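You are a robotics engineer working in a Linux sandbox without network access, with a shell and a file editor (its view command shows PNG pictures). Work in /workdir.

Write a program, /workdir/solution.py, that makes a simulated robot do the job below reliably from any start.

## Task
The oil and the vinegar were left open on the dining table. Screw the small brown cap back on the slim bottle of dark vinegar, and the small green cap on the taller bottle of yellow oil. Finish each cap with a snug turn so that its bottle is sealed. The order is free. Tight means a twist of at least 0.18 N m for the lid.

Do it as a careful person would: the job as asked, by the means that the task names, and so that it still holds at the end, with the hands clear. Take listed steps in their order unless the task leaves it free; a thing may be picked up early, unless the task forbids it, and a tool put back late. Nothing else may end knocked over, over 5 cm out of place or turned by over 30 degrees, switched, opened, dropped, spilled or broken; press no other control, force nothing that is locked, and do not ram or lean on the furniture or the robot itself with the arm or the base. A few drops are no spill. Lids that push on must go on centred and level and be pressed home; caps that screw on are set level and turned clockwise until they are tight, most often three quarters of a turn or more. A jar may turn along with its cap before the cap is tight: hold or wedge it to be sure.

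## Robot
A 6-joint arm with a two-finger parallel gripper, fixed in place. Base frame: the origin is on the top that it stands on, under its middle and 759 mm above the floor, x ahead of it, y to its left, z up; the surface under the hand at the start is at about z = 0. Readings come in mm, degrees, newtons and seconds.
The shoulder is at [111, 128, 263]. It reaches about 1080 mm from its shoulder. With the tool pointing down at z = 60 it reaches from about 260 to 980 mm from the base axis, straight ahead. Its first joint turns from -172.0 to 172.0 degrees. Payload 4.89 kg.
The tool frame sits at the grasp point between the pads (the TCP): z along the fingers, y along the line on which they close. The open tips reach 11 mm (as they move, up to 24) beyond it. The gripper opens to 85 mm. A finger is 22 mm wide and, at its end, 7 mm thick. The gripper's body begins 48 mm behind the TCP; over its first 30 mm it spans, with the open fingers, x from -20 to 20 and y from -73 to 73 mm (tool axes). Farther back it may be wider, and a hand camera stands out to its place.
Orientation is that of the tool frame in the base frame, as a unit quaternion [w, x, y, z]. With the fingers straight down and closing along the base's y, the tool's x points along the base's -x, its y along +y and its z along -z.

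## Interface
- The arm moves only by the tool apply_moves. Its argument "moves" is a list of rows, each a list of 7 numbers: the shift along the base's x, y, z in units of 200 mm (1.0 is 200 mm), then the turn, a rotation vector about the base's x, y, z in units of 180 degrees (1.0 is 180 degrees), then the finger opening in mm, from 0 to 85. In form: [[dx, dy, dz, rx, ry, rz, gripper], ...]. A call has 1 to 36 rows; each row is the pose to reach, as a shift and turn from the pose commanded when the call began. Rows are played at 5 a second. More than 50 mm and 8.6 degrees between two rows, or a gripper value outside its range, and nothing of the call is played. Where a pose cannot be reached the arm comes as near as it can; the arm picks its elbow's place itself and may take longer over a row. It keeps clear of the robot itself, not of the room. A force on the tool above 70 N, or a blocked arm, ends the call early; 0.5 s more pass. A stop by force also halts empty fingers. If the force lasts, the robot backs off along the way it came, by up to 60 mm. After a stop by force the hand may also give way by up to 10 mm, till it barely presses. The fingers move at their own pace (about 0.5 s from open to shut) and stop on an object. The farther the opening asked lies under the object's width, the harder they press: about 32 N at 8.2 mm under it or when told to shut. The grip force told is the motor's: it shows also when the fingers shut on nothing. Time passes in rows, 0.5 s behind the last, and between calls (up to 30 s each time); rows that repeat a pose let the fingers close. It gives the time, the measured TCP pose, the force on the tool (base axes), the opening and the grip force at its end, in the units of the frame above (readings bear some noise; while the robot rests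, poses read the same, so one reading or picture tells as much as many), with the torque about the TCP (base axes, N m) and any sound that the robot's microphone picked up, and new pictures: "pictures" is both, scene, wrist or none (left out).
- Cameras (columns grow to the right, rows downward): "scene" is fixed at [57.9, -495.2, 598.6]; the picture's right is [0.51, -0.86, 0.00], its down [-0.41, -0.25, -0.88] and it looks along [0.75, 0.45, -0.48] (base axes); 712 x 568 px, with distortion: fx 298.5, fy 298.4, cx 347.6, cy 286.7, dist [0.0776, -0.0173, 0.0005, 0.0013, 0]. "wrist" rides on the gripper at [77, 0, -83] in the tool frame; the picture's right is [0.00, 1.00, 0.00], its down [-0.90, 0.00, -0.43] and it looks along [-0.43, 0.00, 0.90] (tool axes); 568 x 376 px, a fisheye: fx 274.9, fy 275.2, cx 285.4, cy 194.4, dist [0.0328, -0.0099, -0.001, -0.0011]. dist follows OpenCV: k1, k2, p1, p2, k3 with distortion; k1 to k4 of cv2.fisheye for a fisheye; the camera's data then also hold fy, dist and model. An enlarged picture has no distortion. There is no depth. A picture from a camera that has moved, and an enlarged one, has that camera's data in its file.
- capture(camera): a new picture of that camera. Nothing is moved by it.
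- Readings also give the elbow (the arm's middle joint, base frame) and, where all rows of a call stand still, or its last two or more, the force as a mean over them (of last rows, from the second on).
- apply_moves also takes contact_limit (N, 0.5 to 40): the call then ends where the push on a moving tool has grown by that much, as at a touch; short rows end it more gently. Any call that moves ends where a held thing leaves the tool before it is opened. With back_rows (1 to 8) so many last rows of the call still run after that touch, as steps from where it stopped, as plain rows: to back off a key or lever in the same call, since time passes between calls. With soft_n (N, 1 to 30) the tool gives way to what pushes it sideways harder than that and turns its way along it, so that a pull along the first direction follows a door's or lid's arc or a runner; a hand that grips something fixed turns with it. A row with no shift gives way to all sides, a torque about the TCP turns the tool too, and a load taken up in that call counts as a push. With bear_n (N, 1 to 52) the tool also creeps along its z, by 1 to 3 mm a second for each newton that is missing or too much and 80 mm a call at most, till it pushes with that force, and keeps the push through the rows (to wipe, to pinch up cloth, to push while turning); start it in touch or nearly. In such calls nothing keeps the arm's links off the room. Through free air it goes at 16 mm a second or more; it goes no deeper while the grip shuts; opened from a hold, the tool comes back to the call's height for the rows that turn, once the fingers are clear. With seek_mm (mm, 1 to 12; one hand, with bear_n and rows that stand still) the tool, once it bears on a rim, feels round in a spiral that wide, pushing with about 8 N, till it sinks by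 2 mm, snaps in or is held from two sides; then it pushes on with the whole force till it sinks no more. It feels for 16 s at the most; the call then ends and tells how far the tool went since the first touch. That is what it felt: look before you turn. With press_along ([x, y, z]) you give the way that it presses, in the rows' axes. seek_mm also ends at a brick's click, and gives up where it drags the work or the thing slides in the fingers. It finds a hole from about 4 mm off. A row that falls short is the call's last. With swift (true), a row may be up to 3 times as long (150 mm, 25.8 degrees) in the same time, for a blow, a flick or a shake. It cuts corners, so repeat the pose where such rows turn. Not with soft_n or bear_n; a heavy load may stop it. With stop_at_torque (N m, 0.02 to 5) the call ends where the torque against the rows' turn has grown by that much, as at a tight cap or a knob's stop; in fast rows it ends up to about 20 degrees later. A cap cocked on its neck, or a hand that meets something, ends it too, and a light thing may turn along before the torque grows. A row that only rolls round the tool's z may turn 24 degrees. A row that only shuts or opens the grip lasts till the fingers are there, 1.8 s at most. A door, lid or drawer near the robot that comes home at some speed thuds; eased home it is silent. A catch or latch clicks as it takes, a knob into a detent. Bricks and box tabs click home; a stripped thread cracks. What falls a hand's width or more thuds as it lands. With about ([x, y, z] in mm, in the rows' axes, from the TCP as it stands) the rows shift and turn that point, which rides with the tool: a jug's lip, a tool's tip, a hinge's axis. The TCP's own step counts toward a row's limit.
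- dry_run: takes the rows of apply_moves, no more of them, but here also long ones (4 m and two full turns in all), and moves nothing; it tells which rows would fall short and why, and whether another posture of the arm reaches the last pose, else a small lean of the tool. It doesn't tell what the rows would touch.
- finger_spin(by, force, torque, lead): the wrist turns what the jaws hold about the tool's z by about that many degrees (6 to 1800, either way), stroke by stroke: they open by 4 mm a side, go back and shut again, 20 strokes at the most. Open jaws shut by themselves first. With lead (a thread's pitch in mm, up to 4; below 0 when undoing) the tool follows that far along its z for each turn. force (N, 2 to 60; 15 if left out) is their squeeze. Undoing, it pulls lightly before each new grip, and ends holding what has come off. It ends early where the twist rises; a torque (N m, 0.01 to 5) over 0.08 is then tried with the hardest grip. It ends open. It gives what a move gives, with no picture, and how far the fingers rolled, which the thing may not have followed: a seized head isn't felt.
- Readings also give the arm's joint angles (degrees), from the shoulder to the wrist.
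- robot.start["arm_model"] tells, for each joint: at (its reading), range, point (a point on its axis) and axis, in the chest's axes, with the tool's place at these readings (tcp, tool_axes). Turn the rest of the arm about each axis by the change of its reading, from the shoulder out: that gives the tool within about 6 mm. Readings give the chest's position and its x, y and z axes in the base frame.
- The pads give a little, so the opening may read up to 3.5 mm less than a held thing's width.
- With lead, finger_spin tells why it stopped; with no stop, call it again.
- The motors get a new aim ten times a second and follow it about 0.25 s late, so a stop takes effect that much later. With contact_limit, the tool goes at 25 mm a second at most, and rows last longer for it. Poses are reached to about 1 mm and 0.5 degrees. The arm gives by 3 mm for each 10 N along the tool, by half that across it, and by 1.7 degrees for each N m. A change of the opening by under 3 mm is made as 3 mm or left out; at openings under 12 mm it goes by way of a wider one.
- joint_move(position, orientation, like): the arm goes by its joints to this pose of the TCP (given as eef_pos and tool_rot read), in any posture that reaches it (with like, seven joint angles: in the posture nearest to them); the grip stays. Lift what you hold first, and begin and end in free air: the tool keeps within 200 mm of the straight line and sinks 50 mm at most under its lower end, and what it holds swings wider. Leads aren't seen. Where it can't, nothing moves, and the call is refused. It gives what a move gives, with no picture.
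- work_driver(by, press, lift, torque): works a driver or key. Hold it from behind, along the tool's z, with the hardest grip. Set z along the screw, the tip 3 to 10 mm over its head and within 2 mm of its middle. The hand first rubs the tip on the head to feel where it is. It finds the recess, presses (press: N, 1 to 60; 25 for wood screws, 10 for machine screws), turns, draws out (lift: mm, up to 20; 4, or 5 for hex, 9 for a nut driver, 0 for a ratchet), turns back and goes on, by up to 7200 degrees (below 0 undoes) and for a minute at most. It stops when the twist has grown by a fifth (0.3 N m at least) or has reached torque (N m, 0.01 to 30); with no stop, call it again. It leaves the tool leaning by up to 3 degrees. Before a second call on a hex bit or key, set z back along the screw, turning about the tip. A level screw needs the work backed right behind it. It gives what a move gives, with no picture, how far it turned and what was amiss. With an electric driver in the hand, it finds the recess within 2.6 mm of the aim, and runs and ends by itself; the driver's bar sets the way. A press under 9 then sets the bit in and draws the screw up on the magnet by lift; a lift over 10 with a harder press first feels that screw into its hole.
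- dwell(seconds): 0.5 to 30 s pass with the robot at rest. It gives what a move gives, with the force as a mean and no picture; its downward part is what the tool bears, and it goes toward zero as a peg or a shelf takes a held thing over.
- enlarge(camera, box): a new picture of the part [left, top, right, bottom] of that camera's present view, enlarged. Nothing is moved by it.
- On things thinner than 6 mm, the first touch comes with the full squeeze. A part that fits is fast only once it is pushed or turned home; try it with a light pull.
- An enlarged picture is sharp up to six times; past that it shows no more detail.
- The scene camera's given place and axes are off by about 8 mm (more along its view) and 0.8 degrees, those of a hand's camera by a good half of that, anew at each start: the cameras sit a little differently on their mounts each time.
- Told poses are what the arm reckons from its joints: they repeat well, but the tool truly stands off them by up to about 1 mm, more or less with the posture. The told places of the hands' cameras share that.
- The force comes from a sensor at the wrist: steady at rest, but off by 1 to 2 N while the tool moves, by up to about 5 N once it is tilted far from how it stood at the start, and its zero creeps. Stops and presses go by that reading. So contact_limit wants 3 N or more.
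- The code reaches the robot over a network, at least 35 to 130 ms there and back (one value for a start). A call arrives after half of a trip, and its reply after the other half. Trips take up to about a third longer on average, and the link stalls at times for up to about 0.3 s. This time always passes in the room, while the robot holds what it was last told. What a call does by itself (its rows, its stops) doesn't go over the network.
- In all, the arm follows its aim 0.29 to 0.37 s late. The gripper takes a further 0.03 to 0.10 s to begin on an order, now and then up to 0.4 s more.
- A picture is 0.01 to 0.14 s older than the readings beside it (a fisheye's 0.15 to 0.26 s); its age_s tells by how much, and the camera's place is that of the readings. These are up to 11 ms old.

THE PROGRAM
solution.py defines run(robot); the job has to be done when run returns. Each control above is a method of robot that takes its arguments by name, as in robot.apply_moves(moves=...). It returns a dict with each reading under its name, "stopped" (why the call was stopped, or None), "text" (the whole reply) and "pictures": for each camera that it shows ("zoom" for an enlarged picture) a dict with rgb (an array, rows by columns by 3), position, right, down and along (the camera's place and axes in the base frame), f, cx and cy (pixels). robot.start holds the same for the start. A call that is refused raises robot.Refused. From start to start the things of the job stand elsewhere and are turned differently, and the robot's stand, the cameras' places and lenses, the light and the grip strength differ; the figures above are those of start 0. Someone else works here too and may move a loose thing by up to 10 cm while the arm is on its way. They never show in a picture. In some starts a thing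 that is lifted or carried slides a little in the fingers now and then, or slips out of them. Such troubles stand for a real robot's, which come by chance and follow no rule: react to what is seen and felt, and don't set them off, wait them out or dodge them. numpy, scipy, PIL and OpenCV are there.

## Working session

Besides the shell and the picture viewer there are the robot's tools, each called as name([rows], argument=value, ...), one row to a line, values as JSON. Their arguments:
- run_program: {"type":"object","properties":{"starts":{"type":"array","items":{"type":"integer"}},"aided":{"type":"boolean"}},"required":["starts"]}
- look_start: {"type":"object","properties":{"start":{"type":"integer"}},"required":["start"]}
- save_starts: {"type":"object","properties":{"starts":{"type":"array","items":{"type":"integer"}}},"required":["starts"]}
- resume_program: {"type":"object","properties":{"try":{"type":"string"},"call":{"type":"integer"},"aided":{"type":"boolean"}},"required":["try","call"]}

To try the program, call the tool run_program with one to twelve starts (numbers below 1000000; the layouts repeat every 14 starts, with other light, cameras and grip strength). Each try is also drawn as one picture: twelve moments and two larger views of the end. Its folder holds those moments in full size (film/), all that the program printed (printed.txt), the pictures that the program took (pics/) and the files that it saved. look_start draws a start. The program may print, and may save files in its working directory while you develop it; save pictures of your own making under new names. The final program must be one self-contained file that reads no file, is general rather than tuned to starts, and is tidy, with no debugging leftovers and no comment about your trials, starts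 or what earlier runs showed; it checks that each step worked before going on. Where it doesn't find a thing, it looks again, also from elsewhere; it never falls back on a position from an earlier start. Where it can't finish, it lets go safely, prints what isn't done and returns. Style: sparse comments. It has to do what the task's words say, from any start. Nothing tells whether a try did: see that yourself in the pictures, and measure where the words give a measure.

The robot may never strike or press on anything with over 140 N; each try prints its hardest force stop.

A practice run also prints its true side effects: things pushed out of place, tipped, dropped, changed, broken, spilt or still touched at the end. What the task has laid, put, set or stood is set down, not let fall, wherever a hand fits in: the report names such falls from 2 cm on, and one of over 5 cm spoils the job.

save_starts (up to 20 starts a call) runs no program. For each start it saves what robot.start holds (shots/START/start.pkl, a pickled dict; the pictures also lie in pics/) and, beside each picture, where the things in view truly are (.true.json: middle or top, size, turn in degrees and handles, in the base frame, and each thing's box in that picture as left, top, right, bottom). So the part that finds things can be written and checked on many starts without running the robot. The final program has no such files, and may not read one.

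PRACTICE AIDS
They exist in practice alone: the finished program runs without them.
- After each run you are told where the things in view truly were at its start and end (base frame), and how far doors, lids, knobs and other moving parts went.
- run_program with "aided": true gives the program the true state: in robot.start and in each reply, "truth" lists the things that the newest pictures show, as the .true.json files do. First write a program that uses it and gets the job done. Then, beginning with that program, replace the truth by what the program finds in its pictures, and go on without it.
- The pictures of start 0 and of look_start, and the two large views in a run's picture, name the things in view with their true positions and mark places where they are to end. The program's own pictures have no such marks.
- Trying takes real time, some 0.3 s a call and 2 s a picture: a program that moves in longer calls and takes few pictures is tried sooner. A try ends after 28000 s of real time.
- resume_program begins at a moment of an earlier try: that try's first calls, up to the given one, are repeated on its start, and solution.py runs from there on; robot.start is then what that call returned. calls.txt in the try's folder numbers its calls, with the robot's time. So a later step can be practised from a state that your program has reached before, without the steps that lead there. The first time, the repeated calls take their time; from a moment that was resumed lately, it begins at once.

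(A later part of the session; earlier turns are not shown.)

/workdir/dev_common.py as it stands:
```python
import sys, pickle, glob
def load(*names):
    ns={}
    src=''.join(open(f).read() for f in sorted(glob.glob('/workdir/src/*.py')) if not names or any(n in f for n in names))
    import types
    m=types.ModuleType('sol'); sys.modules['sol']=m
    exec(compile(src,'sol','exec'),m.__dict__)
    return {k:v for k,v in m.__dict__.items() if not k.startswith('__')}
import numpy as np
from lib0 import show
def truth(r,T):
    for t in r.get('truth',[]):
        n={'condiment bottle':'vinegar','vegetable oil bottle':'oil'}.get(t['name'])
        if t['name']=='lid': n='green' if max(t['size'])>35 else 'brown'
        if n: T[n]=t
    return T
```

```bash
cd /workdir && cat src/e_find.py src/f_plan.py
```

```text
def band(value, low, high, soft):
    """One between low and high, fading to zero within soft outside."""
    return np.clip(np.minimum(value - low, high - value) / soft + 1, 0, 1).astype(np.float32)


@dataclass(frozen=True)
class Colour:
    """Ranges of hue, saturation and value, with the tablecloth as white."""
    hue: tuple
    saturation: tuple
    value: tuple

    def match(self, view, white=None):
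        white = view.white() if white is None else white
        hue, saturation, value = cv2.split(cv2.cvtColor(view.rgb / white, cv2.COLOR_RGB2HSV))
        middle, half = np.mean(self.hue), np.ptp(self.hue) / 2
        return (band(wrap(hue - middle), -half, half, 6) * band(saturation, *self.saturation, 0.08)
                * band(value, *self.value, 0.1))


@dataclass(frozen=True)
class Cap:
    name: str
    colour: Colour
    radius: float
    height: float = 18.0

    @property
    def patch(self):
        """Height and radius of the patch of colour that is seen from above."""
        return 12.0, self.radius


@dataclass(frozen=True)
class Bottle:
    name: str
    colour: Colour
    patch: tuple
    cap: Cap
    top: float
    rim: tuple
    collar: float
    outline: tuple


GREEN = Cap("green cap", Colour((105, 150), (0.2, 0.75), (0.15, 0.8)), 18.5)
BROWN = Cap("brown cap", Colour((8, 29), (0.2, 0.66), (0.15, 0.72)), 16.0)
VINEGAR = Bottle("vinegar bottle", Colour((-180, 180), (0, 1), (0, 0.28)), patch=(125.0, 28.0), cap=BROWN,
                 top=233.0, rim=(10.0, 12.7), collar=14.5, outline=((0, 33), (150, 33), (200, 17), (238, 17)))
OIL = Bottle("oil bottle", Colour((37, 58), (0.4, 1), (0.25, 0.75)), patch=(155.0, 40.0), cap=GREEN,
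             top=273.0, rim=(13.6, 15.1), collar=16.8, outline=((0, 50), (205, 50), (250, 20), (278, 20)))
BOTTLES = (VINEGAR, OIL)


def disc(inner, outer, step):
    reach = int(outer / step) + 1
    radius = step * np.hypot(*np.mgrid[-reach:reach + 1, -reach:reach + 1])
    kernel = band(radius, inner + step / 2 if inner else -step, outer - step / 2, step)
    return kernel / kernel.sum()


def spot(thing, views, centre, half, step=4.0):
    """Likely places of a thing on the table, the best first, by its patch of colour."""
    z, radius = thing.patch
    grid, floor = plane(centre, half, step, z), plane(centre, half, step, 0.0)
    core, around = disc(0, 0.8 * radius, step), disc(1.4 * radius, 2.0 * radius, step)
    score = weight = cloth = seen = 0.0
    for view in views:
        match = view.sample(thing.colour.match(view), grid)
        visible = cv2.filter2D(view.sees(grid).astype(np.float32), -1, core) > 0.95
        score = score + visible * (cv2.filter2D(match, -1, core) - 1.5 * cv2.filter2D(match, -1, around))
        weight = weight + visible
        visible = view.sees(floor)
        cloth = cloth + visible * view.sample(view.cloth().astype(np.float32), floor)
        seen = seen + visible
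    near = disc(0, 70, step)
    on_table = cv2.filter2D(cloth, -1, near) / (cv2.filter2D(seen.astype(np.float32), -1, near) + 0.05)
    score = score / (weight + 0.4) * band(on_table, 0.4, 9, 0.15)
    tops = (score == ndimage.maximum_filter(score, int(60 / step))) & (score > 0.15)
    order = np.argsort(-score[tops])
    return list(zip(grid[tops][order, :2], score[tops][order]))


def slopes(image, step, blur, level):
    """The gradient of an image, with all clear edges about equally strong."""
    smooth = cv2.GaussianBlur(image, (0, 0), blur / step)
    dy, dx = np.gradient(smooth, step)
    scale = np.hypot(dx, dy) + level
    return dx / scale, dy / scale


def arc(radius, step, middle=0.0, half=180.0):
    """Kernel of a thin arc around a bearing, and the directions out of its centre."""
    reach = int(radius / step) + 3
    y, x = step * np.mgrid[-reach:reach + 1, -reach:reach + 1]
    distance = np.hypot(x, y) + 1e-6
    kernel = band(distance, radius, radius, 1.5 * step) * (np.abs(wrap(np.degrees(np.arctan2(y, x)) - middle)) <= half)
    return kernel / kernel.sum(), x / distance, y / distance


def edge_score(gradient, radius, step, middle=0.0, half=180.0):
    """How well an arc at each place follows an edge that rises outwards."""
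    kernel, x, y = arc(radius, step, middle, half)
    return cv2.filter2D(gradient[0], -1, kernel * x) + cv2.filter2D(gradient[1], -1, kernel * y)


def find_mouth(bottle, view, white, guess, step=0.2):
    """The axis of an open neck in an enlarged view, by its dark rim and its coloured collar, and its score."""
    grid = plane(guess, 40, step, bottle.top - 1.0)
    near = bearing(view.place - at(guess, 0))
    gradient = slopes(np.log(view.sample(view.rgb.max(-1), grid) + 20), step, 0.25, 0.4)
    inner = -edge_score(gradient, bottle.rim[0], step)
    outer = edge_score(gradient, bottle.rim[1], step, near + 180, 80)
    tint = view.sample(bottle.cap.colour.match(view, white), grid - 16 * UP)
    collar = cv2.filter2D(tint, -1, arc(bottle.collar, step, near, 75)[0])
    found, score = peak((inner + outer + 0.5 * collar) * view.sees(grid))
    return grid[0, 0, :2] + found * step, score


def outline(cap, view, centre, axes, count=90):
    """Points of a cap's outline in its own frame, and their outward directions in the picture."""
    ring = np.array([heading(angle) for angle in range(0, 360, 4)])
    half = cap.height / 2
    body = np.vstack([(cap.radius - inset) * ring + z * UP
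                      for inset, z in ((0.7, -half), (0.9, half - 0.8), (1.1, half - 0.2), (1.7, half))])
    pixels = view.project(centre + body @ axes.T)
    loop = cv2.convexHull(pixels.astype(np.float32), returnPoints=False)[:, 0]
    loop = np.append(loop, loop[0])
    run = np.append(0, np.cumsum(np.linalg.norm(np.diff(pixels[loop], axis=0), axis=1)))
    ticks = np.linspace(0, run[-1], count, endpoint=False)
    points = np.column_stack([np.interp(ticks, run, body[loop, k]) for k in range(3)])
    pixels = view.project(centre + points @ axes.T)
    along = unit(np.roll(pixels, -1, 0) - np.roll(pixels, 1, 0))
    return points, np.column_stack([along[:, 1], -along[:, 0]])


def fit_cap(cap, view, white, centre, axes, spread, held=False):
    """Centre and axes of a cap in an enlarged view, and the share of its outline and colour that agree.

    spread is how far it is likely to be off along its three axes and about its y.
    A held cap has the fingers on its y axis.
    """
    scale = view.focal[0] / np.linalg.norm(centre - view.place)
    mix = np.array([[0.33, 1.5, 0], [0.33, -1.5, 1], [0.33, 0, -1]], np.float32)
    shades = cv2.GaussianBlur(view.rgb, (0, 0), 0.2 * scale) @ mix
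    level = cv2.GaussianBlur(shades[..., 0], (0, 0), 2 * scale)[..., None] + 15
    dy, dx = (slope / level for slope in np.gradient(shades, 1 / scale, axis=(0, 1)))
    tint = cap.colour.match(view, white)

    def read(image, pixels):
        flat = pixels.astype(np.float32).reshape(len(pixels), -1, 2)
        return cv2.remap(image, flat, None, cv2.INTER_LINEAR).reshape(pixels.shape[:-1] + image.shape[2:])

    def contrast(pixels, normals):
        """Change of brightness and colour along these directions; a darker outside counts less."""
        rise = read(dx, pixels) * normals[..., :1] + read(dy, pixels) * normals[..., 1:]
        rise[..., 0] = np.maximum(rise[..., 0], -0.5 * rise[..., 0])
        return np.linalg.norm(rise, axis=-1)

    def pose(values):
        return centre + axes @ values[:3], axes @ turn([0.0, values[3], 0.0])

    def drawn(values, points):
        middle, frame = pose(values)
        return view.project(middle + points @ frame.T)

    def visible(values):
        points, normals = outline(cap, view, *pose(values))
        keep = np.abs(points[:, 1]) < (0.9 if held else 2) * cap.radius
        return points[keep], normals[keep]

    ticks = [step * np.arange(-int(2 * s / step), int(2 * s / step) + 1) for s, step in zip(spread, (0.7, 0.7, 1, 4))]
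    shifts = np.stack(np.meshgrid(*ticks[:3]), -1).reshape(-1, 3)
    best = -np.inf, None
    for angle in ticks[3]:
        trials = np.column_stack([shifts, np.full(len(shifts), angle)])
        points, normals = visible(np.array([0, 0, 0, angle]))
        pixels = view.project(centre + (shifts[:, None] + points @ turn([0.0, angle, 0.0]).T) @ axes.T)
        edges = contrast(pixels, normals)
        score = (edges / (edges + 0.5) + 0.5 * read(tint, pixels - 2.5 * scale * normals)).mean(1)
        score -= 0.01 * ((trials / spread) ** 2).sum(1)
        best = max(best, (score.max(), tuple(trials[np.argmax(score)])))
    values = np.array(best[1])
    for width in (1.2, 0.8, 0.6):
        points, normals = visible(values)
        lines = drawn(values, points)[:, None] + scale * np.linspace(-width, width, 31)[:, None] * normals[:, None]
        edges = contrast(lines, normals[:, None])
        found, clear = lines[np.arange(len(lines)), np.argmax(edges, axis=1)], edges.max(1) > 0.25

        def misfit(trial):
            gaps = ((drawn(trial, points) - found) * normals).sum(1) / scale
            return np.concatenate([gaps * clear / 0.25, 0.5 * trial / spread])

        fit = least_squares(misfit, values, loss="soft_l1")
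        values, agree = fit.x, np.mean(clear & (np.abs(fit.fun[:-4]) < 2))
    inside = drawn(values, points) - 3 * scale * normals
    return *pose(values), min(agree, 0.4 + read(tint, inside).mean())


class Planner:
    """Chooses poses of the hand that the arm reaches and that keep clear of the bottles."""

    SPARE = 8.0

    def __init__(self, arm, places):
        self.arm = arm
        self.places = places

    def clearance(self, place, axes, opening, skip=None):
        centres, radii = self.arm.spheres(place, axes, opening)
        gap = np.inf
        for bottle in BOTTLES:
            if bottle is not skip and bottle in self.places:
                heights = np.linspace(0, bottle.outline[-1][0], 20)
                widths = np.interp(heights, *zip(*bottle.outline))
                across = np.linalg.norm(centres[:, :2] - self.places[bottle], axis=1)[:, None] - widths
                gap = min(gap, (np.hypot(np.maximum(across, 0), centres[:, 2:] - heights).min(1) - radii).min())
        return gap

    def reaches(self, place, axes):
        spare, roll, _ = self.arm.posture(place, axes)
        return spare >= self.SPARE and abs(roll) <= self.arm.ROLL_LIMIT

    def axes(self, place, roll, lean):
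        return tool_axes(self.arm.yaw_for(place, roll), lean)

    @staticmethod
    def above(place, axes, z=SAFE_Z):
        """The place at height z on the line along the fingers."""
        return place + axes[:, 2] * (z - place[2]) / axes[2, 2]

    def hover(self, bottle, place):
        return at(place, bottle.top + HOLD + HOVER)

    def least_lean(self, bottle, place):
        """The smallest lean with which the hand can hold a cap over a bottle and see its mouth."""
        high = at(place, max(self.hover(bottle, place)[2], SAFE_Z) + 15)
        for lean in range(5, 41):
            if self.reaches(high, self.axes(high, 0, lean)):
                return lean
        raise Failed(f"the {bottle.name} is out of reach")

    def roll_over(self, bottle, place, lean):
        """The roll with the most room for setting a cap on a bottle."""
        low, high = at(place, bottle.top + 5), at(place, max(self.hover(bottle, place)[2], SAFE_Z))
        options = [(min(self.clearance(low, self.axes(low, roll, lean), 50, bottle), 25) - 0.05 * abs(roll), roll)
                   for roll in range(-150, 151, 10) if self.reaches(high, self.axes(high, roll, lean))]
        if not options:
            raise Failed(f"the {bottle.name} is out of reach with this grip")
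        return max(options)[1]

    def picks(self, place, opening, least, most=26):
        """Tool axes for coming down on a place with a lean in this range, the best first."""
        options = []
        for lean in range(least, max(least, most) + 1, 5):
            for roll in range(-160, 161, 10):
                axes = self.axes(place, roll, lean)
                line = np.linspace(place, self.above(place, axes), 9)
                if self.reaches(line[0], axes) and self.reaches(line[-1], axes):
                    gap = min(self.clearance(point, axes, opening) for point in line)
                    if gap > 8:
                        options.append((min(gap, 40) - 0.8 * lean - 0.02 * abs(roll), axes))
        return [axes for _, axes in sorted(options, key=lambda option: -option[0])]

    def stroke(self, bottle, place):
        """Lean, first roll and last roll of the longest free turn of the hand round a cap."""
        rolls = np.arange(-160, 161, 5)
        options = []
        for lean in range(0, 31, 3):
            poses = [self.axes(place, roll, lean) for roll in rolls]
            free = [self.reaches(place + 30 * UP, axes) and self.clearance(place, axes, 50, bottle) > 8
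                    for axes in poses]
            for run, in ndimage.find_objects(ndimage.label(free)[0]):
                first, last = rolls[run.start], rolls[run.stop - 1]
                options.append((min(last - first, 100) - 3 * lean, lean, first, last))
        if not options or max(options)[3] - max(options)[2] < 25:
            raise Failed(f"no room to turn the {bottle.cap.name}")
        return max(options)[1:]
```

```bash
cd /workdir && cat src/g_eyes.py src/h_job.py
```

```text
class Eyes:
    """Finds the bottles and caps with the hand camera and keeps their places."""

    # Azimuth from the table's middle, radius, height and roll of each look; more looks only if needed.
    ROUNDS = (((0, 560, 470, 0), (-8, 680, 440, -100), (0, 780, 430, 0), (8, 680, 440, 100)),
              ((22, 740, 430, 20), (22, 480, 430, 0), (-22, 480, 430, 0), (-22, 740, 430, -20)))

    def __init__(self, arm):
        self.arm = arm
        self.mount = np.zeros(6)
        self.places = {}
        self.planner = Planner(arm, self.places)
        self.azimuth = None
        self.mistaken = []

    def look(self):
        self.arm.stand(1)
        view = View(self.arm.robot.capture(camera="wrist")["pictures"]["wrist"], self.mount)
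        view.hide_hand(*self.arm.pose, self.arm.state["width"])
        return view

    def zoom(self, view, point, size):
        """An enlarged view of so many mm round a point of the present view."""
        half = int(view.focal[0] * size / 2 / np.linalg.norm(point - view.place)) + 1
        limit = np.array(view.usable.shape[::-1]) - half - 1
        x, y = map(int, np.clip(view.project(point), half, limit))
        reply = self.arm.robot.enlarge(camera="wrist", box=[x - half, y - half, x + half, y + half])
        return View(reply["pictures"]["zoom"], self.mount)

    def look_from(self, azimuth, radius, z, roll):
        place = self.arm.around(azimuth, radius, z)
        self.arm.rise()
        poses = self.arm.route((place, self.planner.axes(place, roll, 0)))
        if poses:
            self.arm.must(self.arm.follow(poses))
        return self.look()

    def face_table(self):
        """Turns to the table, and gives the last view of it."""
        views = [View(self.arm.robot.start["pictures"][camera]) for camera in ("scene", "wrist")]
        views[1].hide_hand(*self.arm.pose, self.arm.state["width"])
        for _ in range(4):
            azimuth = table_direction(views, self.arm)
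            if len(views) > 2 and abs(azimuth - self.azimuth) <= 12:
                break
            self.azimuth = azimuth
            views.append(self.look_from(azimuth, *self.ROUNDS[0][0][1:]))
        return views[-1]

    def survey(self, things):
        """Looks over the table for these things."""
        first = self.azimuth is None
        views = [self.face_table()] if first else []
        for stations in self.ROUNDS:
            views += [self.look_from(self.azimuth + turned, *rest) for turned, *rest in stations[len(views) == 1:]]
            if first:
                matches = [(a, b, cloth_matches(a, b)) for a, b in combinations(views, 2)]
                calibrate(self.mount, [match for match in matches if len(match[2])])
            best = {thing: self.likeliest(thing, views) for thing in things}
            if all(score > 0.6 for _, score in best.values()):
                break
        for thing, (place, score) in best.items():
            self.places.pop(thing, None)
            if score > 0.25:
                self.places[thing] = place

    def likeliest(self, thing, views):
        options = [(None, 0.0)]
        for place, score in spot(thing, views, self.arm.around(self.azimuth, 650, 0), 600):
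            doubts = sum(other is thing and np.linalg.norm(place - wrong) < 25 for other, wrong in self.mistaken)
            if 240 < self.arm.polar(place)[1] < 1020:
                options.append((place, score - 0.2 * doubts))
        return max(options, key=lambda option: option[1])

    def place_of(self, thing):
        if thing not in self.places:
            raise Failed(f"the {thing.name} was not found")
        return self.places[thing]

    def missing(self, thing):
        self.mistaken.append((thing, self.places[thing]))
        return Failed(f"the {thing.name} is not where it was seen")

    def moved(self, view):
        """Tells whether a bottle has left its place under this view, or has come to stand there."""
        for bottle, place in ((b, self.places[b]) for b in BOTTLES if b in self.places):
            height, radius = bottle.patch
            found = spot(bottle, [view], view.place, 400)

            def plain(point):
                return tilt(unit(at(point, height) - view.place)) < 40 and view.sees(plane(point, radius, 4, height)).all()

            if all(np.linalg.norm(point - place) > 25 for point, _ in found):
                if plain(place) or any(score > 0.45 and plain(point) for point, score in found):
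                    return True
        return False

    def hover(self, bottle, lean=None):
        """Brings the hand over the place where a bottle was seen, and gives its axes."""
        place = self.place_of(bottle)
        lean = lean or self.planner.least_lean(bottle, place)
        axes = self.planner.axes(place, self.planner.roll_over(bottle, place, lean), lean)
        self.arm.travel(self.planner.hover(bottle, place) + 25 * UP, axes)
        return axes

    def mouth(self, bottle, lean):
        """Hovers over a bottle till two looks agree about its mouth, and gives the last view."""
        place, axes = self.place_of(bottle), self.hover(bottle, lean)
        for count in range(4):
            view = self.look()
            found, score = find_mouth(bottle, self.zoom(view, at(place, bottle.top - 6), 75), view.white(), place)
            if score < 0.7:
                break
            if count and np.linalg.norm(found - place) < 2:
                self.places[bottle] = found
                return view
            place = found
            self.arm.must(self.arm.move(self.planner.hover(bottle, place), axes))
        raise self.missing(bottle)

    def cap(self, cap, view, centre, axes, spread, held=False):
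        """Centre and axes of a cap near this pose, or None."""
        zoom = self.zoom(view, centre, 2 * cap.radius + 4 * max(spread[:3]) + 14)
        *pose, share = fit_cap(cap, zoom, view.white(), centre, axes, np.array(spread), held)
        note('fit', round(share, 2))
        return pose if share > 0.65 else None

    def capped(self, bottle):
        """Tells whether a bottle under the hand has its cap on, and notes its place."""
        centre = at(self.place_of(bottle), bottle.top - 4)
        found = self.cap(bottle.cap, self.look(), centre, np.eye(3), (8, 8, 0.4, 0.01))
        note('capped', found and (found[0] - centre).round(1))
        if found:
            self.places[bottle] = found[0][:2]
        return bool(found)


class Job:
    SINK = 11.5  # how far a cap drops over the neck before its thread starts
    LEAD = 4.0 / 360
    RUNNING, SNUG, MOST = 0.1, 0.21, 0.42  # torques in N m

    def __init__(self, robot):
        self.arm = Arm(robot)
        self.eyes = Eyes(self.arm)
        self.planner = self.eyes.planner
        self.held = None  # centre and axes of the carried cap in the tool frame
        self.source = None  # that cap, and the place and lean with which it was picked up
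        self.turned = {}  # for each bottle that has its cap on, how far that was turned
        self.free = 0.0  # the turn that is left in this stroke
        self.idle_torque = 0.0

    def run(self):
        undone = list(BOTTLES)
        for _ in range(2):
            undone = [bottle for bottle in undone if not self.close(bottle)]
        if self.held:
            self.tries(self.put_back)
        for bottle in undone:
            print(f"Not done: the {bottle.cap.name} is not tight on the {bottle.name}.")
        if not undone:
            print("Both bottles are sealed.")

    def close(self, bottle):
        for attempt in range(5):
            if self.tries(self.attempt, bottle, attempt > 0):
                return True
            self.tries(self.back_off, bottle)
        return False

    def tries(self, step, *arguments):
        try:
            step(*arguments)
            return True
        except (Failed, self.arm.robot.Refused) as problem:
            print(f"Trouble: {problem}.")
            return False

    def attempt(self, bottle, again):
        if again or bottle not in self.eyes.places:
            self.survey()
        if self.held:
            self.put_back()
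        if bottle in self.turned:
            self.eyes.hover(bottle)
            if not self.eyes.capped(bottle):
                del self.turned[bottle]
                self.survey()
        if bottle not in self.turned:
            self.pick(bottle)
            self.seat(bottle)
        self.screw(bottle)
        self.arm.must(self.arm.move(self.arm.place + 35 * UP))
        if not self.eyes.capped(bottle):
            raise Failed(f"the {bottle.cap.name} is not seen on its bottle")
        self.arm.rise()

    def back_off(self, bottle):
        """Gets clear after a failed step; a carried cap stays in the hand."""
        arm = self.arm
        if arm.state["width"] < 15:
            self.held = None
        if not self.held:
            if bottle in self.turned and not arm.opening:
                self.release(bottle)
            arm.grip(max(arm.opening, 2 * bottle.cap.radius + 12))
        if arm.place[2] < 200:
            arm.move(self.planner.above(*arm.pose))
        elif arm.place[2] < SAFE_Z:
            arm.move(arm.place + 35 * UP)

    def survey(self):
        self.eyes.survey([*BOTTLES, *(bottle.cap for bottle in BOTTLES if bottle not in self.turned)])

    def come_over(self, places, least, most):
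        """Goes over the first of these places on which the hand can come down with a lean in this range."""
        arm, planner = self.arm, self.planner
        for place in places:
            for axes in planner.picks(place, arm.opening or arm.state["width"] + 12, least, most)[:40:2]:
                route = arm.route((planner.above(place, axes), axes), [(place, axes)])
                if route:
                    arm.must(arm.follow(route))
                    return place, axes
        raise Failed("there is no way down to the table")

    def pick(self, bottle):
        arm, eyes, planner, cap = self.arm, self.eyes, self.planner, bottle.cap
        place = at(eyes.place_of(cap), HOLD)
        azimuth, radius = arm.polar(place)
        arm.opening = 2 * cap.radius + 22
        overview = eyes.look_from(azimuth, np.clip(radius - 60, 400, 780), 430, 0)
        place, axes = self.come_over([place], planner.least_lean(bottle, eyes.place_of(bottle)), 26)
        if eyes.moved(overview) or eyes.moved(eyes.look()):
            raise Failed("a bottle has been moved")
        arm.must(arm.move(planner.above(place, axes, 140), axes))
        level = turn((bearing(axes[:, 1]) - 90) * UP)
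        found = eyes.cap(cap, eyes.look(), at(place, cap.height / 2), level, (8, 8, 0.01, 0.01))
        if not found:
            raise eyes.missing(cap)
        place = at(found[0], HOLD)
        arm.settle(planner.above(place, axes, 55), axes)
        arm.must(arm.move(place, axes, step=5, contact_limit=5))
        if not self.grips(cap):
            arm.grip(2 * cap.radius + 22)
            raise Failed(f"the {cap.name} was not gripped")
        note('grip', arm.state["gripper_force"], round(tilt(axes[:, 2])))
        self.held = (found[0] - arm.place) @ arm.axes, arm.axes.T @ level
        self.source = cap, place, round(tilt(axes[:, 2]))
        arm.must(arm.move(planner.above(place, axes)))

    def grips(self, cap):
        return abs(self.arm.grip(0) - 2 * cap.radius + 1) < 2.5

    def put_back(self):
        """Sets the carried cap down where it was found, or as near to it as the bottles allow."""
        arm, planner = self.arm, self.planner
        cap, source, lean = self.source
        arm.rise()
        places = [source] + [source + gap * heading(angle) for gap in (25, 60) for angle in range(0, 360, 60)]
        place, axes = self.come_over(places, lean, lean)
        arm.must(arm.move(planner.above(place, axes, 50), axes))
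        arm.move(at(place, 18), axes, step=4, contact_limit=4)
        arm.grip(2 * cap.radius + 12)
        self.held = None
        self.eyes.places[cap] = place[:2]
        arm.must(arm.move(planner.above(*arm.pose)))

    def see_held(self, cap, view):
        """Measures the cap in the hand, and gives the middle of its lower edge and its axis."""
        arm = self.arm
        found = self.eyes.cap(cap, view, arm.place + arm.axes @ self.held[0], arm.axes @ self.held[1],
                              (2, 0.6, 6, 8), held=True)
        if not found or arm.state["width"] < 15:
            raise Failed(f"the {cap.name} is not seen in the hand")
        centre, frame = found
        self.held = (centre - arm.place) @ arm.axes, arm.axes.T @ frame
        return centre - frame[:, 2] * cap.height / 2, frame[:, 2]

    def seat(self, bottle):
        """Sets the carried cap over the neck, and lets go once a picture shows that it has sunk."""
        arm, eyes, (cap, _, lean) = self.arm, self.eyes, self.source
        for touches in (10, 20, 30):
            edge, axis = self.see_held(cap, eyes.mouth(bottle, lean))
            if self.feel_for_mouth(bottle, *self.level(bottle, edge, axis), touches):
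                edge, axis = self.see_held(cap, eyes.look())
                note('seat', round(bottle.top - edge[2], 1), round(tilt(axis), 1))
                if bottle.top - edge[2] > 7:
                    eyes.places[bottle] = (edge - arm.axes[:, 1] * self.held[0][1])[:2]
                    arm.grip(2 * cap.radius + 12)
                    self.held = None
                    self.turned[bottle] = 0.0
                    return
            arm.must(arm.move(arm.place + 25 * UP))
        raise Failed(f"the {cap.name} does not go over the neck")

    def level(self, bottle, edge, axis):
        """The pose of the hand in which the carried cap lies level on the rim of a bottle."""
        arm, mouth = self.arm, at(self.eyes.places[bottle], bottle.top)
        for left in (0.0, 3.0, 6.0):
            share = 0.0 if tilt(axis) <= max(left, 4.0) else 1 - left / tilt(axis)
            righting = turn(share * tilt(axis) * unit(np.cross(axis, UP) + 1e-9))
            place, axes = mouth + righting @ (arm.place - edge), righting @ arm.axes
            if self.planner.reaches(place + 15 * UP, axes) and tilt(axes[:, 2]) < 40:
                note('held', self.held[0].round(1), round(tilt(axis), 1), round(share, 1))
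                return place, axes
        raise Failed(f"the {bottle.cap.name} lies askew in the hand")

    def feel_for_mouth(self, bottle, place, axes, touches):
        """Lowers the cap lightly, each time where the mouth is likeliest, and tells whether it sank."""
        arm = self.arm
        offsets = plane((0, 0), 5, 0.2, 0)
        odds = (1 + (offsets ** 2).sum(-1) / 3) ** -2.5
        arm.must(arm.move(place + 15 * UP, axes))
        for count in range(touches):
            aim = place + offsets.reshape(-1, 3)[np.argmax(cv2.GaussianBlur(odds, (0, 0), 2))]
            arm.must(arm.move(aim + 4 * UP, axes))
            if arm.move(aim - (self.SINK + 12) * UP, axes, step=4, contact_limit=3):
                raise self.eyes.missing(bottle)
            if place[2] - arm.place[2] > 3:
                arm.press(8)
            if place[2] - arm.place[2] > 7:
                note('pecks', count, (arm.place - place).round(1))
                return True
            missed = np.linalg.norm(offsets - at(arm.place - place, 0), axis=-1)
            odds *= 1 - 0.85 * band(missed, 0, 0.5, 0.6)
            arm.must(arm.move(at(arm.place, place[2] + 4), axes))
        return False

    def release(self, bottle):
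        self.arm.press(2, 8)
        self.arm.grip(2 * bottle.cap.radius + 12)

    def regrip(self, bottle, sense):
        """Takes the cap on a bottle anew, with the wrist wound back."""
        arm = self.arm
        if not arm.opening:
            self.release(bottle)
        place = at(self.eyes.places[bottle], bottle.top + 14.5 - self.LEAD * np.clip(self.turned[bottle], 0, 270))
        lean, *ends = self.planner.stroke(bottle, place)
        first, last = ends[::sense]
        arm.settle(place, self.planner.axes(place, first, lean))
        self.idle_torque = arm.torque
        if not self.grips(bottle.cap):
            raise Failed(f"the {bottle.cap.name} was not gripped on its bottle")
        self.free = last - first

    def wind(self, bottle, angle, force, torque):
        """Turns the cap by up to this angle while its bottle is held down, and tells whether the torque rose."""
        arm, sense = self.arm, int(np.sign(angle))
        while sense * angle > 1:
            if arm.opening or sense * self.free < 20:
                self.regrip(bottle, sense)
            arm.press(force, 6)
            step = sense * min(abs(angle), abs(self.free), 110)
            slack = np.clip(sense * (self.idle_torque - arm.torque), 0, 0.1)
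            done, rose = arm.twist(step, force, torque + slack)
            self.turned[bottle] += done
            self.free -= done
            angle -= step
            if rose:
                note('rose', torque, round(self.turned[bottle]))
                return True
        return False

    def screw(self, bottle):
        """Runs the cap down, gives it a snug turn and tries it. A cap that binds early is started anew."""
        for _ in range(4):
            if not self.wind(bottle, 540, 16, self.RUNNING):
                raise Failed(f"the {bottle.cap.name} turns without getting tight")
            if self.turned[bottle] < 150:
                self.wind(bottle, -self.turned[bottle] - 30, 6, self.SNUG)
                self.turned[bottle] = 0.0
                self.release(bottle)
                continue
            # The push holds the bottle. The pads carry about as much as they squeeze, and weak ones slip more.
            force = min(self.arm.state["gripper_force"], 28.0)
            tight = self.wind(bottle, 82 - 2 * force, force, self.MOST)
            note('firm', force, round(self.turned[bottle]), round(self.arm.place[2] - bottle.top, 1))
            if tight or self.wind(bottle, 15, force, self.SNUG):
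                self.release(bottle)
                note('done')
                return
        raise Failed(f"the {bottle.cap.name} does not get tight")


def run(robot):
    Job(robot).run()
```

```bash
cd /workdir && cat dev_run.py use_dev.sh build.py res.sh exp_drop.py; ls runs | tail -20
```

```text
# dev wrapper: logs truth beside what the program does
from dev_common import *
import io, contextlib
def make(patch=None):
    ns=load(); import sol
    def run(robot):
        log=open('log.txt','w'); notes=open('notes.txt','w'); sol.print=lambda *a:(print(*a),print(*a,file=log),print(*a,file=notes)); T={}; first={}; job=[None]; data=[]
        class Spy:
            Refused=robot.Refused; start=robot.start
            def __getattr__(s,name):
                def f(**kw):
                    r=getattr(robot,name)(**kw); old={k:v['centre'] for k,v in T.items()}; truth(r,T)
                    if name=='apply_moves':
                        with contextlib.redirect_stdout(log): show(str(len(kw['moves']))+''.join(k[0] for k in kw if k!='moves'),r)
                        log.flush()
                    if name in('capture','enlarge'):
                        a=job[0].arm; data.append(dict(kind=name,pic=list(r['pictures'].values())[0],place=a.place,axes=a.axes,width=a.state['width'],truth=dict(T),mount=job[0].eyes.mount.copy(),clock=a.state.get('clock')))
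                    for k in old:
                        if np.linalg.norm(np.subtract(old[k],T[k]['centre'])[:2])>15 and np.linalg.norm(np.subtract(T[k]['centre'],job[0].arm.place if 'eef_pos' not in r else r['eef_pos']))>60 and T[k]['centre'][2]<200:
                            sol.print('MOVED',k,old[k],T[k]['centre'],T[k]['tilt'],r.get('clock'))
                    return r
                return f
        def note(tag,*a):
            extra=''
            if T and tag in('seat','rose','firm','done','held'):
                p=job[0].arm.place
                for c,b in (('brown','vinegar'),('green','oil')):
                    if c in T and b in T and np.hypot(*(np.array(T[c]['centre'])-p)[:2])<30:
                        rel=T[c]['yaw']-T[b]['yaw']
                        if tag=='held': extra=f"true {((np.array(T[c]['centre'])-p)@job[0].arm.axes).round(1)} t{T[c]['tilt']}"
                        elif tag=='seat': first[c]=rel,T[b]['yaw']; extra=f"{c} z{T[c]['centre'][2]:.0f} t{T[c]['tilt']}"
                        elif c in first: extra=f"true {(first[c][0]-rel)%360:.0f} b{ns['wrap'](T[b]['yaw']-first[c][1]):.0f}"
            print(tag,*a,extra,file=log); print(tag,*a,extra,file=notes); notes.flush()
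        sol.note=note
        truth(robot.start,T)
        job[0]=sol.Job(Spy())
        try:
            if patch: patch(job[0],T)
            else: job[0].run()
            if T: print('END',{k:(v['centre'][2],v['tilt']) for k,v in T.items()},file=notes); notes.flush()
            a=job[0].arm; a.rise(); az=job[0].eyes.azimuth
            for z in (az-75*np.sign(az or 1),):
                p=a.around(z,400,600); a.follow(a.way(a.pose,(p,sol.tool_axes(a.yaw_for(p,0),30)),swing=True)); robot.capture(camera='wrist')
        finally: pickle.dump(data,open('data.pkl','wb'))
    return run
printf "import sys; sys.path.insert(0,'/workdir')\nfrom dev_run import make\nrun=make()\n" > /workdir/solution.py
import glob,re
s=''.join(open(f).read() for f in sorted(glob.glob('/workdir/src/*.py')))
s=''.join(l for l in s.splitlines(True) if not l.strip().startswith('note('))
compile(s,'solution.py','exec'); open('/workdir/solution.py','w').write(s); print(len(s.splitlines()),'lines; longest',max(map(len,s.splitlines())))
#!/bin/bash
# notes of the last run batch (or of batch $1); $2 = regex of lines to leave out
n=${1:-$(ls /workdir/runs | tail -1 | cut -d_ -f1)}
for d in /workdir/runs/${n}_*; do echo "== $(basename $d | cut -c10-): $(grep -Ev "^(fit|capped|Both${2:+|$2})" $d/notes.txt | sed "s/  */ /g; s/stopped in row//; s/; the commanded pose is now the measured one//; s/'//g; s/\.0\b//g" | tr '\n' '|' | cut -c1-${3:-900})"; done
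# provoked drops: how do caps land?
import sys; sys.path.insert(0,'/workdir')
from dev_run import *
def patch(job,T):
    import sol
    rng=np.random.default_rng(int(abs(job.arm.place[0])*10)); arm,eyes,pl=job.arm,job.eyes,job.planner
    job.survey()
    for k in range(6):
        b=sol.BOTTLES[k%2]; n=b.cap.name.split()[0]
        try: job.pick(b)
        except sol.Failed as e: sol.print('pick failed',n,e,T[n]['centre'],T[n]['tilt']); job.back_off(b); job.survey(); continue
        place=eyes.places[b]; lean=job.source[2]; axes=pl.axes(place,pl.roll_over(b,place,lean),lean)
        poses=arm.route((pl.hover(b,place)+25*sol.UP,axes))
        if k<2:
            i=rng.integers(len(poses)//2,len(poses)); rows=arm.rows(poses+poses[-1:],arm.pose)
            for r in rows[max(0,i-1):]: r[-1]=60.
            arm.play(rows[:36]); kind='way%d/%d'%(i,len(poses))
        else:
            arm.follow(poses)
            if k>3: arm.move(pl.hover(b,place),axes)
            kind='hover' if k>3 else 'high'
        arm.grip(60); job.held=None; arm.robot.dwell(seconds=2); T[n]=dict(T[n],tilt='?'); job.survey()
        t=T[n]; c=np.array(t['centre'])
        sol.print(n,kind,t['centre'],'tilt',t['tilt'],'gaps',[int(np.linalg.norm(c[:2]-T[q]['centre'][:2])) for q in('vinegar','oil')],'found',b.cap in eyes.places and np.linalg.norm(eyes.places[b.cap]-c[:2]).round())
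        if t['tilt']=='?' or t['tilt']>20 or c[2]>12: break
run=make(patch)
022_start36
022_start37
022_start39
022_start41
023_start39
023_start42
023_start43
023_start44
023_start45
023_start46
023_start47
023_start48
024_start50
024_start51
024_start53
024_start54
024_start55
024_start56
024_start57
024_start58
```

```bash
cd /workdir && bash use_dev.sh && cat solution.py
```

```text
import sys; sys.path.insert(0,'/workdir')
from dev_run import make
run=make()
```

run_program(starts=[60,61,62,64,65,66], aided=true)

```text
start 60: the program ran to its end; ended at 256 s after 162 calls; force stops 0; side effects: none; picture: runs/025_start60/film.png
truly, at the start (base frame, mm): condiment bottle middle [587.0, -205.0, 117.0], turned 7.0 degrees; vegetable oil bottle middle [821.0, -450.0, 137.0], turned 174.0 degrees
truly, at the end (base frame, mm): condiment bottle middle [589.0, -206.0, 117.0], turned 0.0 degrees; vegetable oil bottle middle [822.0, -451.0, 137.0], turned 177.0 degrees
truly, parts that move: sunday evening lid turns from 0 (shut) to 85 (open) degrees: -0 at the start, -0 to -0 on the way, -0 at the end; saturday evening lid turns from 0 (shut) to 85 (open) degrees: -0 at the start, -0 to -0 on the way, -0 at the end; friday evening lid turns from 0 (shut) to 85 (open) degrees: -0 at the start, -0 to -0 on the way, -0 at the end; thursday evening lid turns from 0 (shut) to 85 (open) degrees: -0 at the start, -0 to -0 on the way, -0 at the end; wednesday evening lid turns from 0 (shut) to 85 (open) degrees: -0 at the start, -0 to -0 on the way, -0 at the end; sunday morning lid turns from 0 (shut) to 85 (open) degrees: -0 at the start, -0 to -0 on the way, -0 at the end; saturday morning lid turns from 0 (shut) to 85 (open)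 degrees: -0 at the start, -0 to -0 on the way, -0 at the end; tuesday evening lid turns from 0 (shut) to 85 (open) degrees: -0 at the start, -0 to -0 on the way, -0 at the end
Both bottles are sealed.

start 61: the program ran to its end; ended at 232 s after 167 calls; force stops 0; side effects: none; picture: runs/025_start61/film.png
truly, at the start (base frame, mm): condiment bottle middle [309.0, -551.0, 117.0], turned 96.0 degrees; vegetable oil bottle middle [268.0, -861.0, 137.0], turned -79.0 degrees
truly, at the end (base frame, mm): condiment bottle middle [309.0, -550.0, 117.0], turned 88.0 degrees; vegetable oil bottle middle [269.0, -861.0, 137.0], turned -76.0 degrees
truly, parts that move: sunday evening lid turns from 0 (shut) to 85 (open) degrees: -0 at the start, -0 to -0 on the way, -0 at the end; saturday evening lid turns from 0 (shut) to 85 (open) degrees: -0 at the start, -0 to -0 on the way, -0 at the end; friday evening lid turns from 0 (shut) to 85 (open) degrees: -0 at the start, -0 to -0 on the way, -0 at the end; thursday evening lid turns from 0 (shut) to 85 (open) degrees: -0 at the start, -0 to -0 on the way, -0 at the end; sunday morning lid turns from 0 (shut) to 85 (open) degrees: -0 at the start, -0 to -0 on the way, -0 at the end; wednesday evening lid turns from 0 (shut) to 85 (open) degrees: -0 at the start, -0 to -0 on the way, -0 at the end; saturday morning lid turns from 0 (shut) to 85 (open) degrees: -0 at the start, -0 to -0 on the way, -0 at the end; friday morning lid turns from 0 (shut) to 85 (open) degrees: -0 at the start, -0 to -0 on the way, -0 at the end
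Both bottles are sealed.

start 62: the program ran to its end; ended at 210 s after 135 calls; force stops 0; side effects: none; picture: runs/025_start62/film.png
truly, at the start (base frame, mm): condiment bottle middle [236.0, 790.0, 117.0], turned 171.0 degrees; vegetable oil bottle middle [76.0, 878.0, 137.0], turned 65.0 degrees; persimmon middle [57.0, 389.0, 30.0], turned -41.0 degrees; pomegranate middle [-10.0, 350.0, 44.0], turned -70.0 degrees; feijoa middle [-10.0, 428.0, 21.0], turned 180.0 degrees; persimmon middle [-78.0, 389.0, 31.0], turned -90.0 degrees
truly, at the end (base frame, mm): condiment bottle middle [237.0, 788.0, 117.0], turned 167.0 degrees; vegetable oil bottle middle [77.0, 878.0, 137.0], turned 72.0 degrees
truly, parts that move: thursday evening lid turns from 0 (shut) to 85 (open) degrees: -0 at the start, -0 to -0 on the way, -0 at the end; friday evening lid turns from 0 (shut) to 85 (open) degrees: -0 at the start, -0 to -0 on the way, -0 at the end; wednesday evening lid turns from 0 (shut) to 85 (open) degrees: -0 at the start, -0 to -0 on the way, -0 at the end; saturday evening lid turns from 0 (shut) to 85 (open) degrees: -0 at the start, -0 to -0 on the way, -0 at the end; tuesday evening lid turns from 0 (shut) to 85 (open) degrees: -0 at the start, -0 to -0 on the way, -0 at the end; sunday evening lid turns from 0 (shut) to 85 (open) degrees: -0 at the start, -0 to -0 on the way, -0 at the end; monday evening lid turns from 0 (shut) to 85 (open) degrees: -0 at the start, -0 to -0 on the way, -0 at the end; thursday morning lid turns from 0 (shut) to 85 (open) degrees: -0 at the start, -0 to -0 on the way, -0 at the end
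Both bottles are sealed.

start 64: the program ran to its end; ended at 235 s after 154 calls; force stops 0; side effects: none; picture: runs/025_start64/film.png
truly, at the start (base frame, mm): condiment bottle middle [701.0, -189.0, 117.0], turned -151.0 degrees; vegetable oil bottle middle [929.0, -53.0, 137.0], turned 93.0 degrees
truly, at the end (base frame, mm): condiment bottle middle [701.0, -188.0, 117.0], turned 130.0 degrees; vegetable oil bottle middle [932.0, -54.0, 137.0], turned 76.0 degrees
truly, parts that move: saturday evening lid turns from 0 (shut) to 85 (open) degrees: -0 at the start, -0 to -0 on the way, -0 at the end; friday evening lid turns from 0 (shut) to 85 (open) degrees: -0 at the start, -0 to -0 on the way, -0 at the end; sunday evening lid turns from 0 (shut) to 85 (open) degrees: -0 at the start, -0 to -0 on the way, -0 at the end; thursday evening lid turns from 0 (shut) to 85 (open) degrees: -0 at the start, -0 to -0 on the way, -0 at the end; wednesday evening lid turns from 0 (shut) to 85 (open) degrees: -0 at the start, -0 to -0 on the way, -0 at the end; tuesday evening lid turns from 0 (shut) to 85 (open) degrees: -0 at the start, -0 to -0 on the way, -0 at the end; monday evening lid turns from 0 (shut) to 85 (open) degrees: -0 at the start, -0 to -0 on the way, -0 at the end; saturday morning lid turns from 0 (shut) to 85 (open) degrees: -0 at the start, -0 to -0 on the way, -0 at the end
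Both bottles are sealed.

start 65: the program ran to its end; ended at 222 s after 146 calls; force stops 0; side effects: none; picture: runs/025_start65/film.png
truly, at the start (base frame, mm): condiment bottle middle [163.0, 859.0, 117.0], turned 80.0 degrees; vegetable oil bottle middle [191.0, 673.0, 137.0], turned -30.0 degrees
truly, at the end (base frame, mm): condiment bottle middle [161.0, 857.0, 117.0], turned 36.0 degrees; vegetable oil bottle middle [192.0, 673.0, 137.0], turned -29.0 degrees
truly, parts that move: monday evening lid turns from 0 (shut) to 85 (open) degrees: -0 at the start, -0 to -0 on the way, -0 at the end; tuesday evening lid turns from 0 (shut) to 85 (open) degrees: -0 at the start, -0 to -0 on the way, -0 at the end; wednesday evening lid turns from 0 (shut) to 85 (open) degrees: -0 at the start, -0 to -0 on the way, -0 at the end; thursday evening lid turns from 0 (shut) to 85 (open) degrees: -0 at the start, -0 to -0 on the way, -0 at the end; friday evening lid turns from 0 (shut) to 85 (open) degrees: -0 at the start, -0 to -0 on the way, -0 at the end; saturday evening lid turns from 0 (shut) to 85 (open) degrees: -0 at the start, -0 to -0 on the way, -0 at the end; sunday evening lid turns from 0 (shut) to 85 (open) degrees: -0 at the start, -0 to -0 on the way, -0 at the end; tuesday morning lid turns from 0 (shut) to 85 (open) degrees: -0 at the start, -0 to -0 on the way, -0 at the end
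Both bottles are sealed.

start 66: the program ran to its end; ended at 198 s after 137 calls; force stops 0; side effects: none; picture: runs/025_start66/film.png
truly, at the start (base frame, mm): condiment bottle middle [807.0, -161.0, 117.0], turned -92.0 degrees; vegetable oil bottle middle [924.0, -145.0, 137.0], turned 16.0 degrees; lid middle [570.0, -220.0, 9.0], turned 180.0 degrees
truly, at the end (base frame, mm): condiment bottle middle [808.0, -162.0, 117.0], turned -97.0 degrees; vegetable oil bottle middle [924.0, -146.0, 137.0], turned 18.0 degrees
truly, parts that move: thursday evening lid turns from 0 (shut) to 85 (open) degrees: -0 at the start, -0 to -0 on the way, -0 at the end; wednesday evening lid turns from 0 (shut) to 85 (open) degrees: -0 at the start, -0 to -0 on the way, -0 at the end; friday evening lid turns from 0 (shut) to 85 (open) degrees: -0 at the start, -0 to -0 on the way, -0 at the end; tuesday evening lid turns from 0 (shut) to 85 (open) degrees: -0 at the start, -0 to -0 on the way, -0 at the end; saturday evening lid turns from 0 (shut) to 85 (open) degrees: -0 at the start, -0 to -0 on the way, -0 at the end; sunday evening lid turns from 0 (shut) to 85 (open) degrees: -0 at the start, -0 to -0 on the way, -0 at the end; monday evening lid turns from 0 (shut) to 85 (open) degrees: -0 at the start, -0 to -0 on the way, -0 at the end; thursday morning lid turns from 0 (shut) to 85 (open) degrees: -0 at the start, -0 to -0 on the way, -0 at the end
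Both bottles are sealed.
```

```bash
cd /workdir && bash res.sh 025 xxxx 1200; python build.py
```

```text
== 60: grip 40.1 5 |held [ 0.5 1.2 18.3] 0.3 0 true [ 0.5 0.5 16.9] t1|pecks 0 [ 0.2 -0.7 -13.1] |seat 12.9 0.8 brown z231 t0|rose 0.1 254 true 256 b4|firm 28 279 10.9 true 270 b-5|rose 0.21 281 true 270 b-7|done true 269 b-7|grip 40.8 14 |held [ 5. 1.2 17.2] 5.6 1 true [ 5. 0.6 16.4] t4|pecks 0 [ 0.2 -0.1 -12.1] |seat 12.2 2.5 green z271 t0|rose 0.1 105 true 103 b-1|rose 0.1 263 true 236 b4|rose 0.42 283 true 254 b2|firm 28 283 11.3 true 254 b2|done true 253 b2|END {vinegar: (117, 0), oil: (137, 0), brown: (228, 0), green: (268, 0)}|
== 61: grip 34.3 5 |held [ 1.7 1. 19.1] 1.1 0 true [ 1.7 -0.4 18.9] t0|pecks 2 [ 0.3 1.5 -12.2] |seat 11.9 0.6 brown z231 t0|rose 0.1 254 true 253 b0|firm 28 279 11.8 true 271 b-7|rose 0.21 280 true 270 b-8|done true 270 b-8|grip 34.5 18 |held [ 6.1 1.1 17.2] 2.6 0 true [ 5.5 -0.8 17.9] t0|pecks 8 [ -0. 1.8 -10.6] |seat 11.2 0.8 green z271 t0|rose 0.1 249 true 255 b5|rose 0.42 268 true 271 b3|firm 28 268 11.3 true 271 b3|done true 271 b3|END {vinegar: (117, 0), oil: (137, 0), brown: (228, 0), green: (268, 0)}|
== 62: grip 31.7 5 |held [ 1.3 0.6 19.2] 1.2 0 true [ 1.6 0. 18.2] t1|pecks 0 [ 0.1 0.5 -12.5] |seat 12.4 1 brown z231 t0|rose 0.1 259 true 254 b-5|firm 28 284 9.7 true 269 b-7|rose 0.21 286 true 269 b-5|done true 270 b-4|grip 32.1 6 |held [ 1.5 0.6 12.9] 1.1 0 true [ 1.4 0.4 12.6] t1|pecks 0 [ 0. 0.4 -12.1] |seat 12 0.3 green z271 t0|rose 0.1 251 true 257 b5|rose 0.42 266 true 271 b7|firm 28 266 10.7 true 271 b7|done true 270 b7|END {vinegar: (117, 0), oil: (137, 0), brown: (228, 0), green: (268, 0)}|
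== 64: grip 20 10 |held [ 2.1 1. 19.7] 0.4 0 true [ 1.8 0.3 18.7] t0|pecks 0 [ 0.4 0.3 -12.3] |seat 12.7 1.1 brown z231 t0|rose 0.1 252 true 251 b-1|firm 19.6 294 9.6 true 265 b-26|rose 0.1 311 true 266 b-41|firm 19.9 353 9.6 true 270 b-77|rose 0.21 358 true 269 b-79|done true 269 b-79|grip 19.8 6 |held [ 1.3 0.9 19.8] 0.6 0 true [ 1.2 0.1 18.7] t1|pecks 0 [ 0.3 -0.7 -12.4] |seat 12.5 0.7 green z271 t0|rose 0.1 251 true 253 b2|firm 19.6 293 8.8 true 270 b-16|rose 0.21 296 true 271 b-17|done true 270 b-17|END {vinegar: (117, 0), oil: (137, 0), brown: (228, 0), green: (268, 0)}|
== 65: grip 33.7 5 |held [ 1.4 0.9 19.9] 1.4 0 true [ 2.3 -0.2 18.9] t0|pecks 0 [ -0.1 0. -12.6] |seat 12.9 0.9 brown z231 t0|rose 0.1 256 true 254 b-2|firm 28 280 9.8 true 270 b-10|rose 0.1 296 true 270 b-24|firm 28 321 11.4 true 270 b-47|rose 0.21 323 true 270 b-45|done true 270 b-44|grip 33.6 15 |held [ 4.3 0.6 19.4] 0.5 0 true [ 4.2 -0.8 18.2] t0|pecks 0 [ 0.8 -0.2 -12.2] |seat 12.8 2.3 green z271 t0|rose 0.1 247 true 246 b-1|rose 0.42 271 true 270 b0|firm 28 271 11.2 true 270 b0|done true 270 b0|END {vinegar: (117, 0), oil: (137, 0), brown: (228, 0), green: (268, 0)}|
== 66: grip 34.9 5 |held [ 1. 1.4 19.7] 0.3 0 true [ 0.9 -0.2 18.8] t0|pecks 0 [ 0.6 0. -12.3] |seat 12.7 0.2 brown z231 t0|rose 0.1 251 true 256 b5|firm 28 276 10.4 true 270 b-4|rose 0.21 277 true 270 b-5|done true 270 b-5|grip 34.1 6 |held [ 2.1 1.2 18.2] 0.4 0 true [ 1.8 -0.3 18. ] t0|pecks 0 [ 0.3 -0.1 -12. ] |seat 12.3 0.4 green z271 t0|rose 0.1 254 true 256 b3|rose 0.42 268 true 269 b2|firm 28 268 11.4 true 269 b2|done true 269 b2|END {vinegar: (117, 0), oil: (137, 0), green: (268, 0), brown: (228, 0)}|
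1072 lines; longest 123
```

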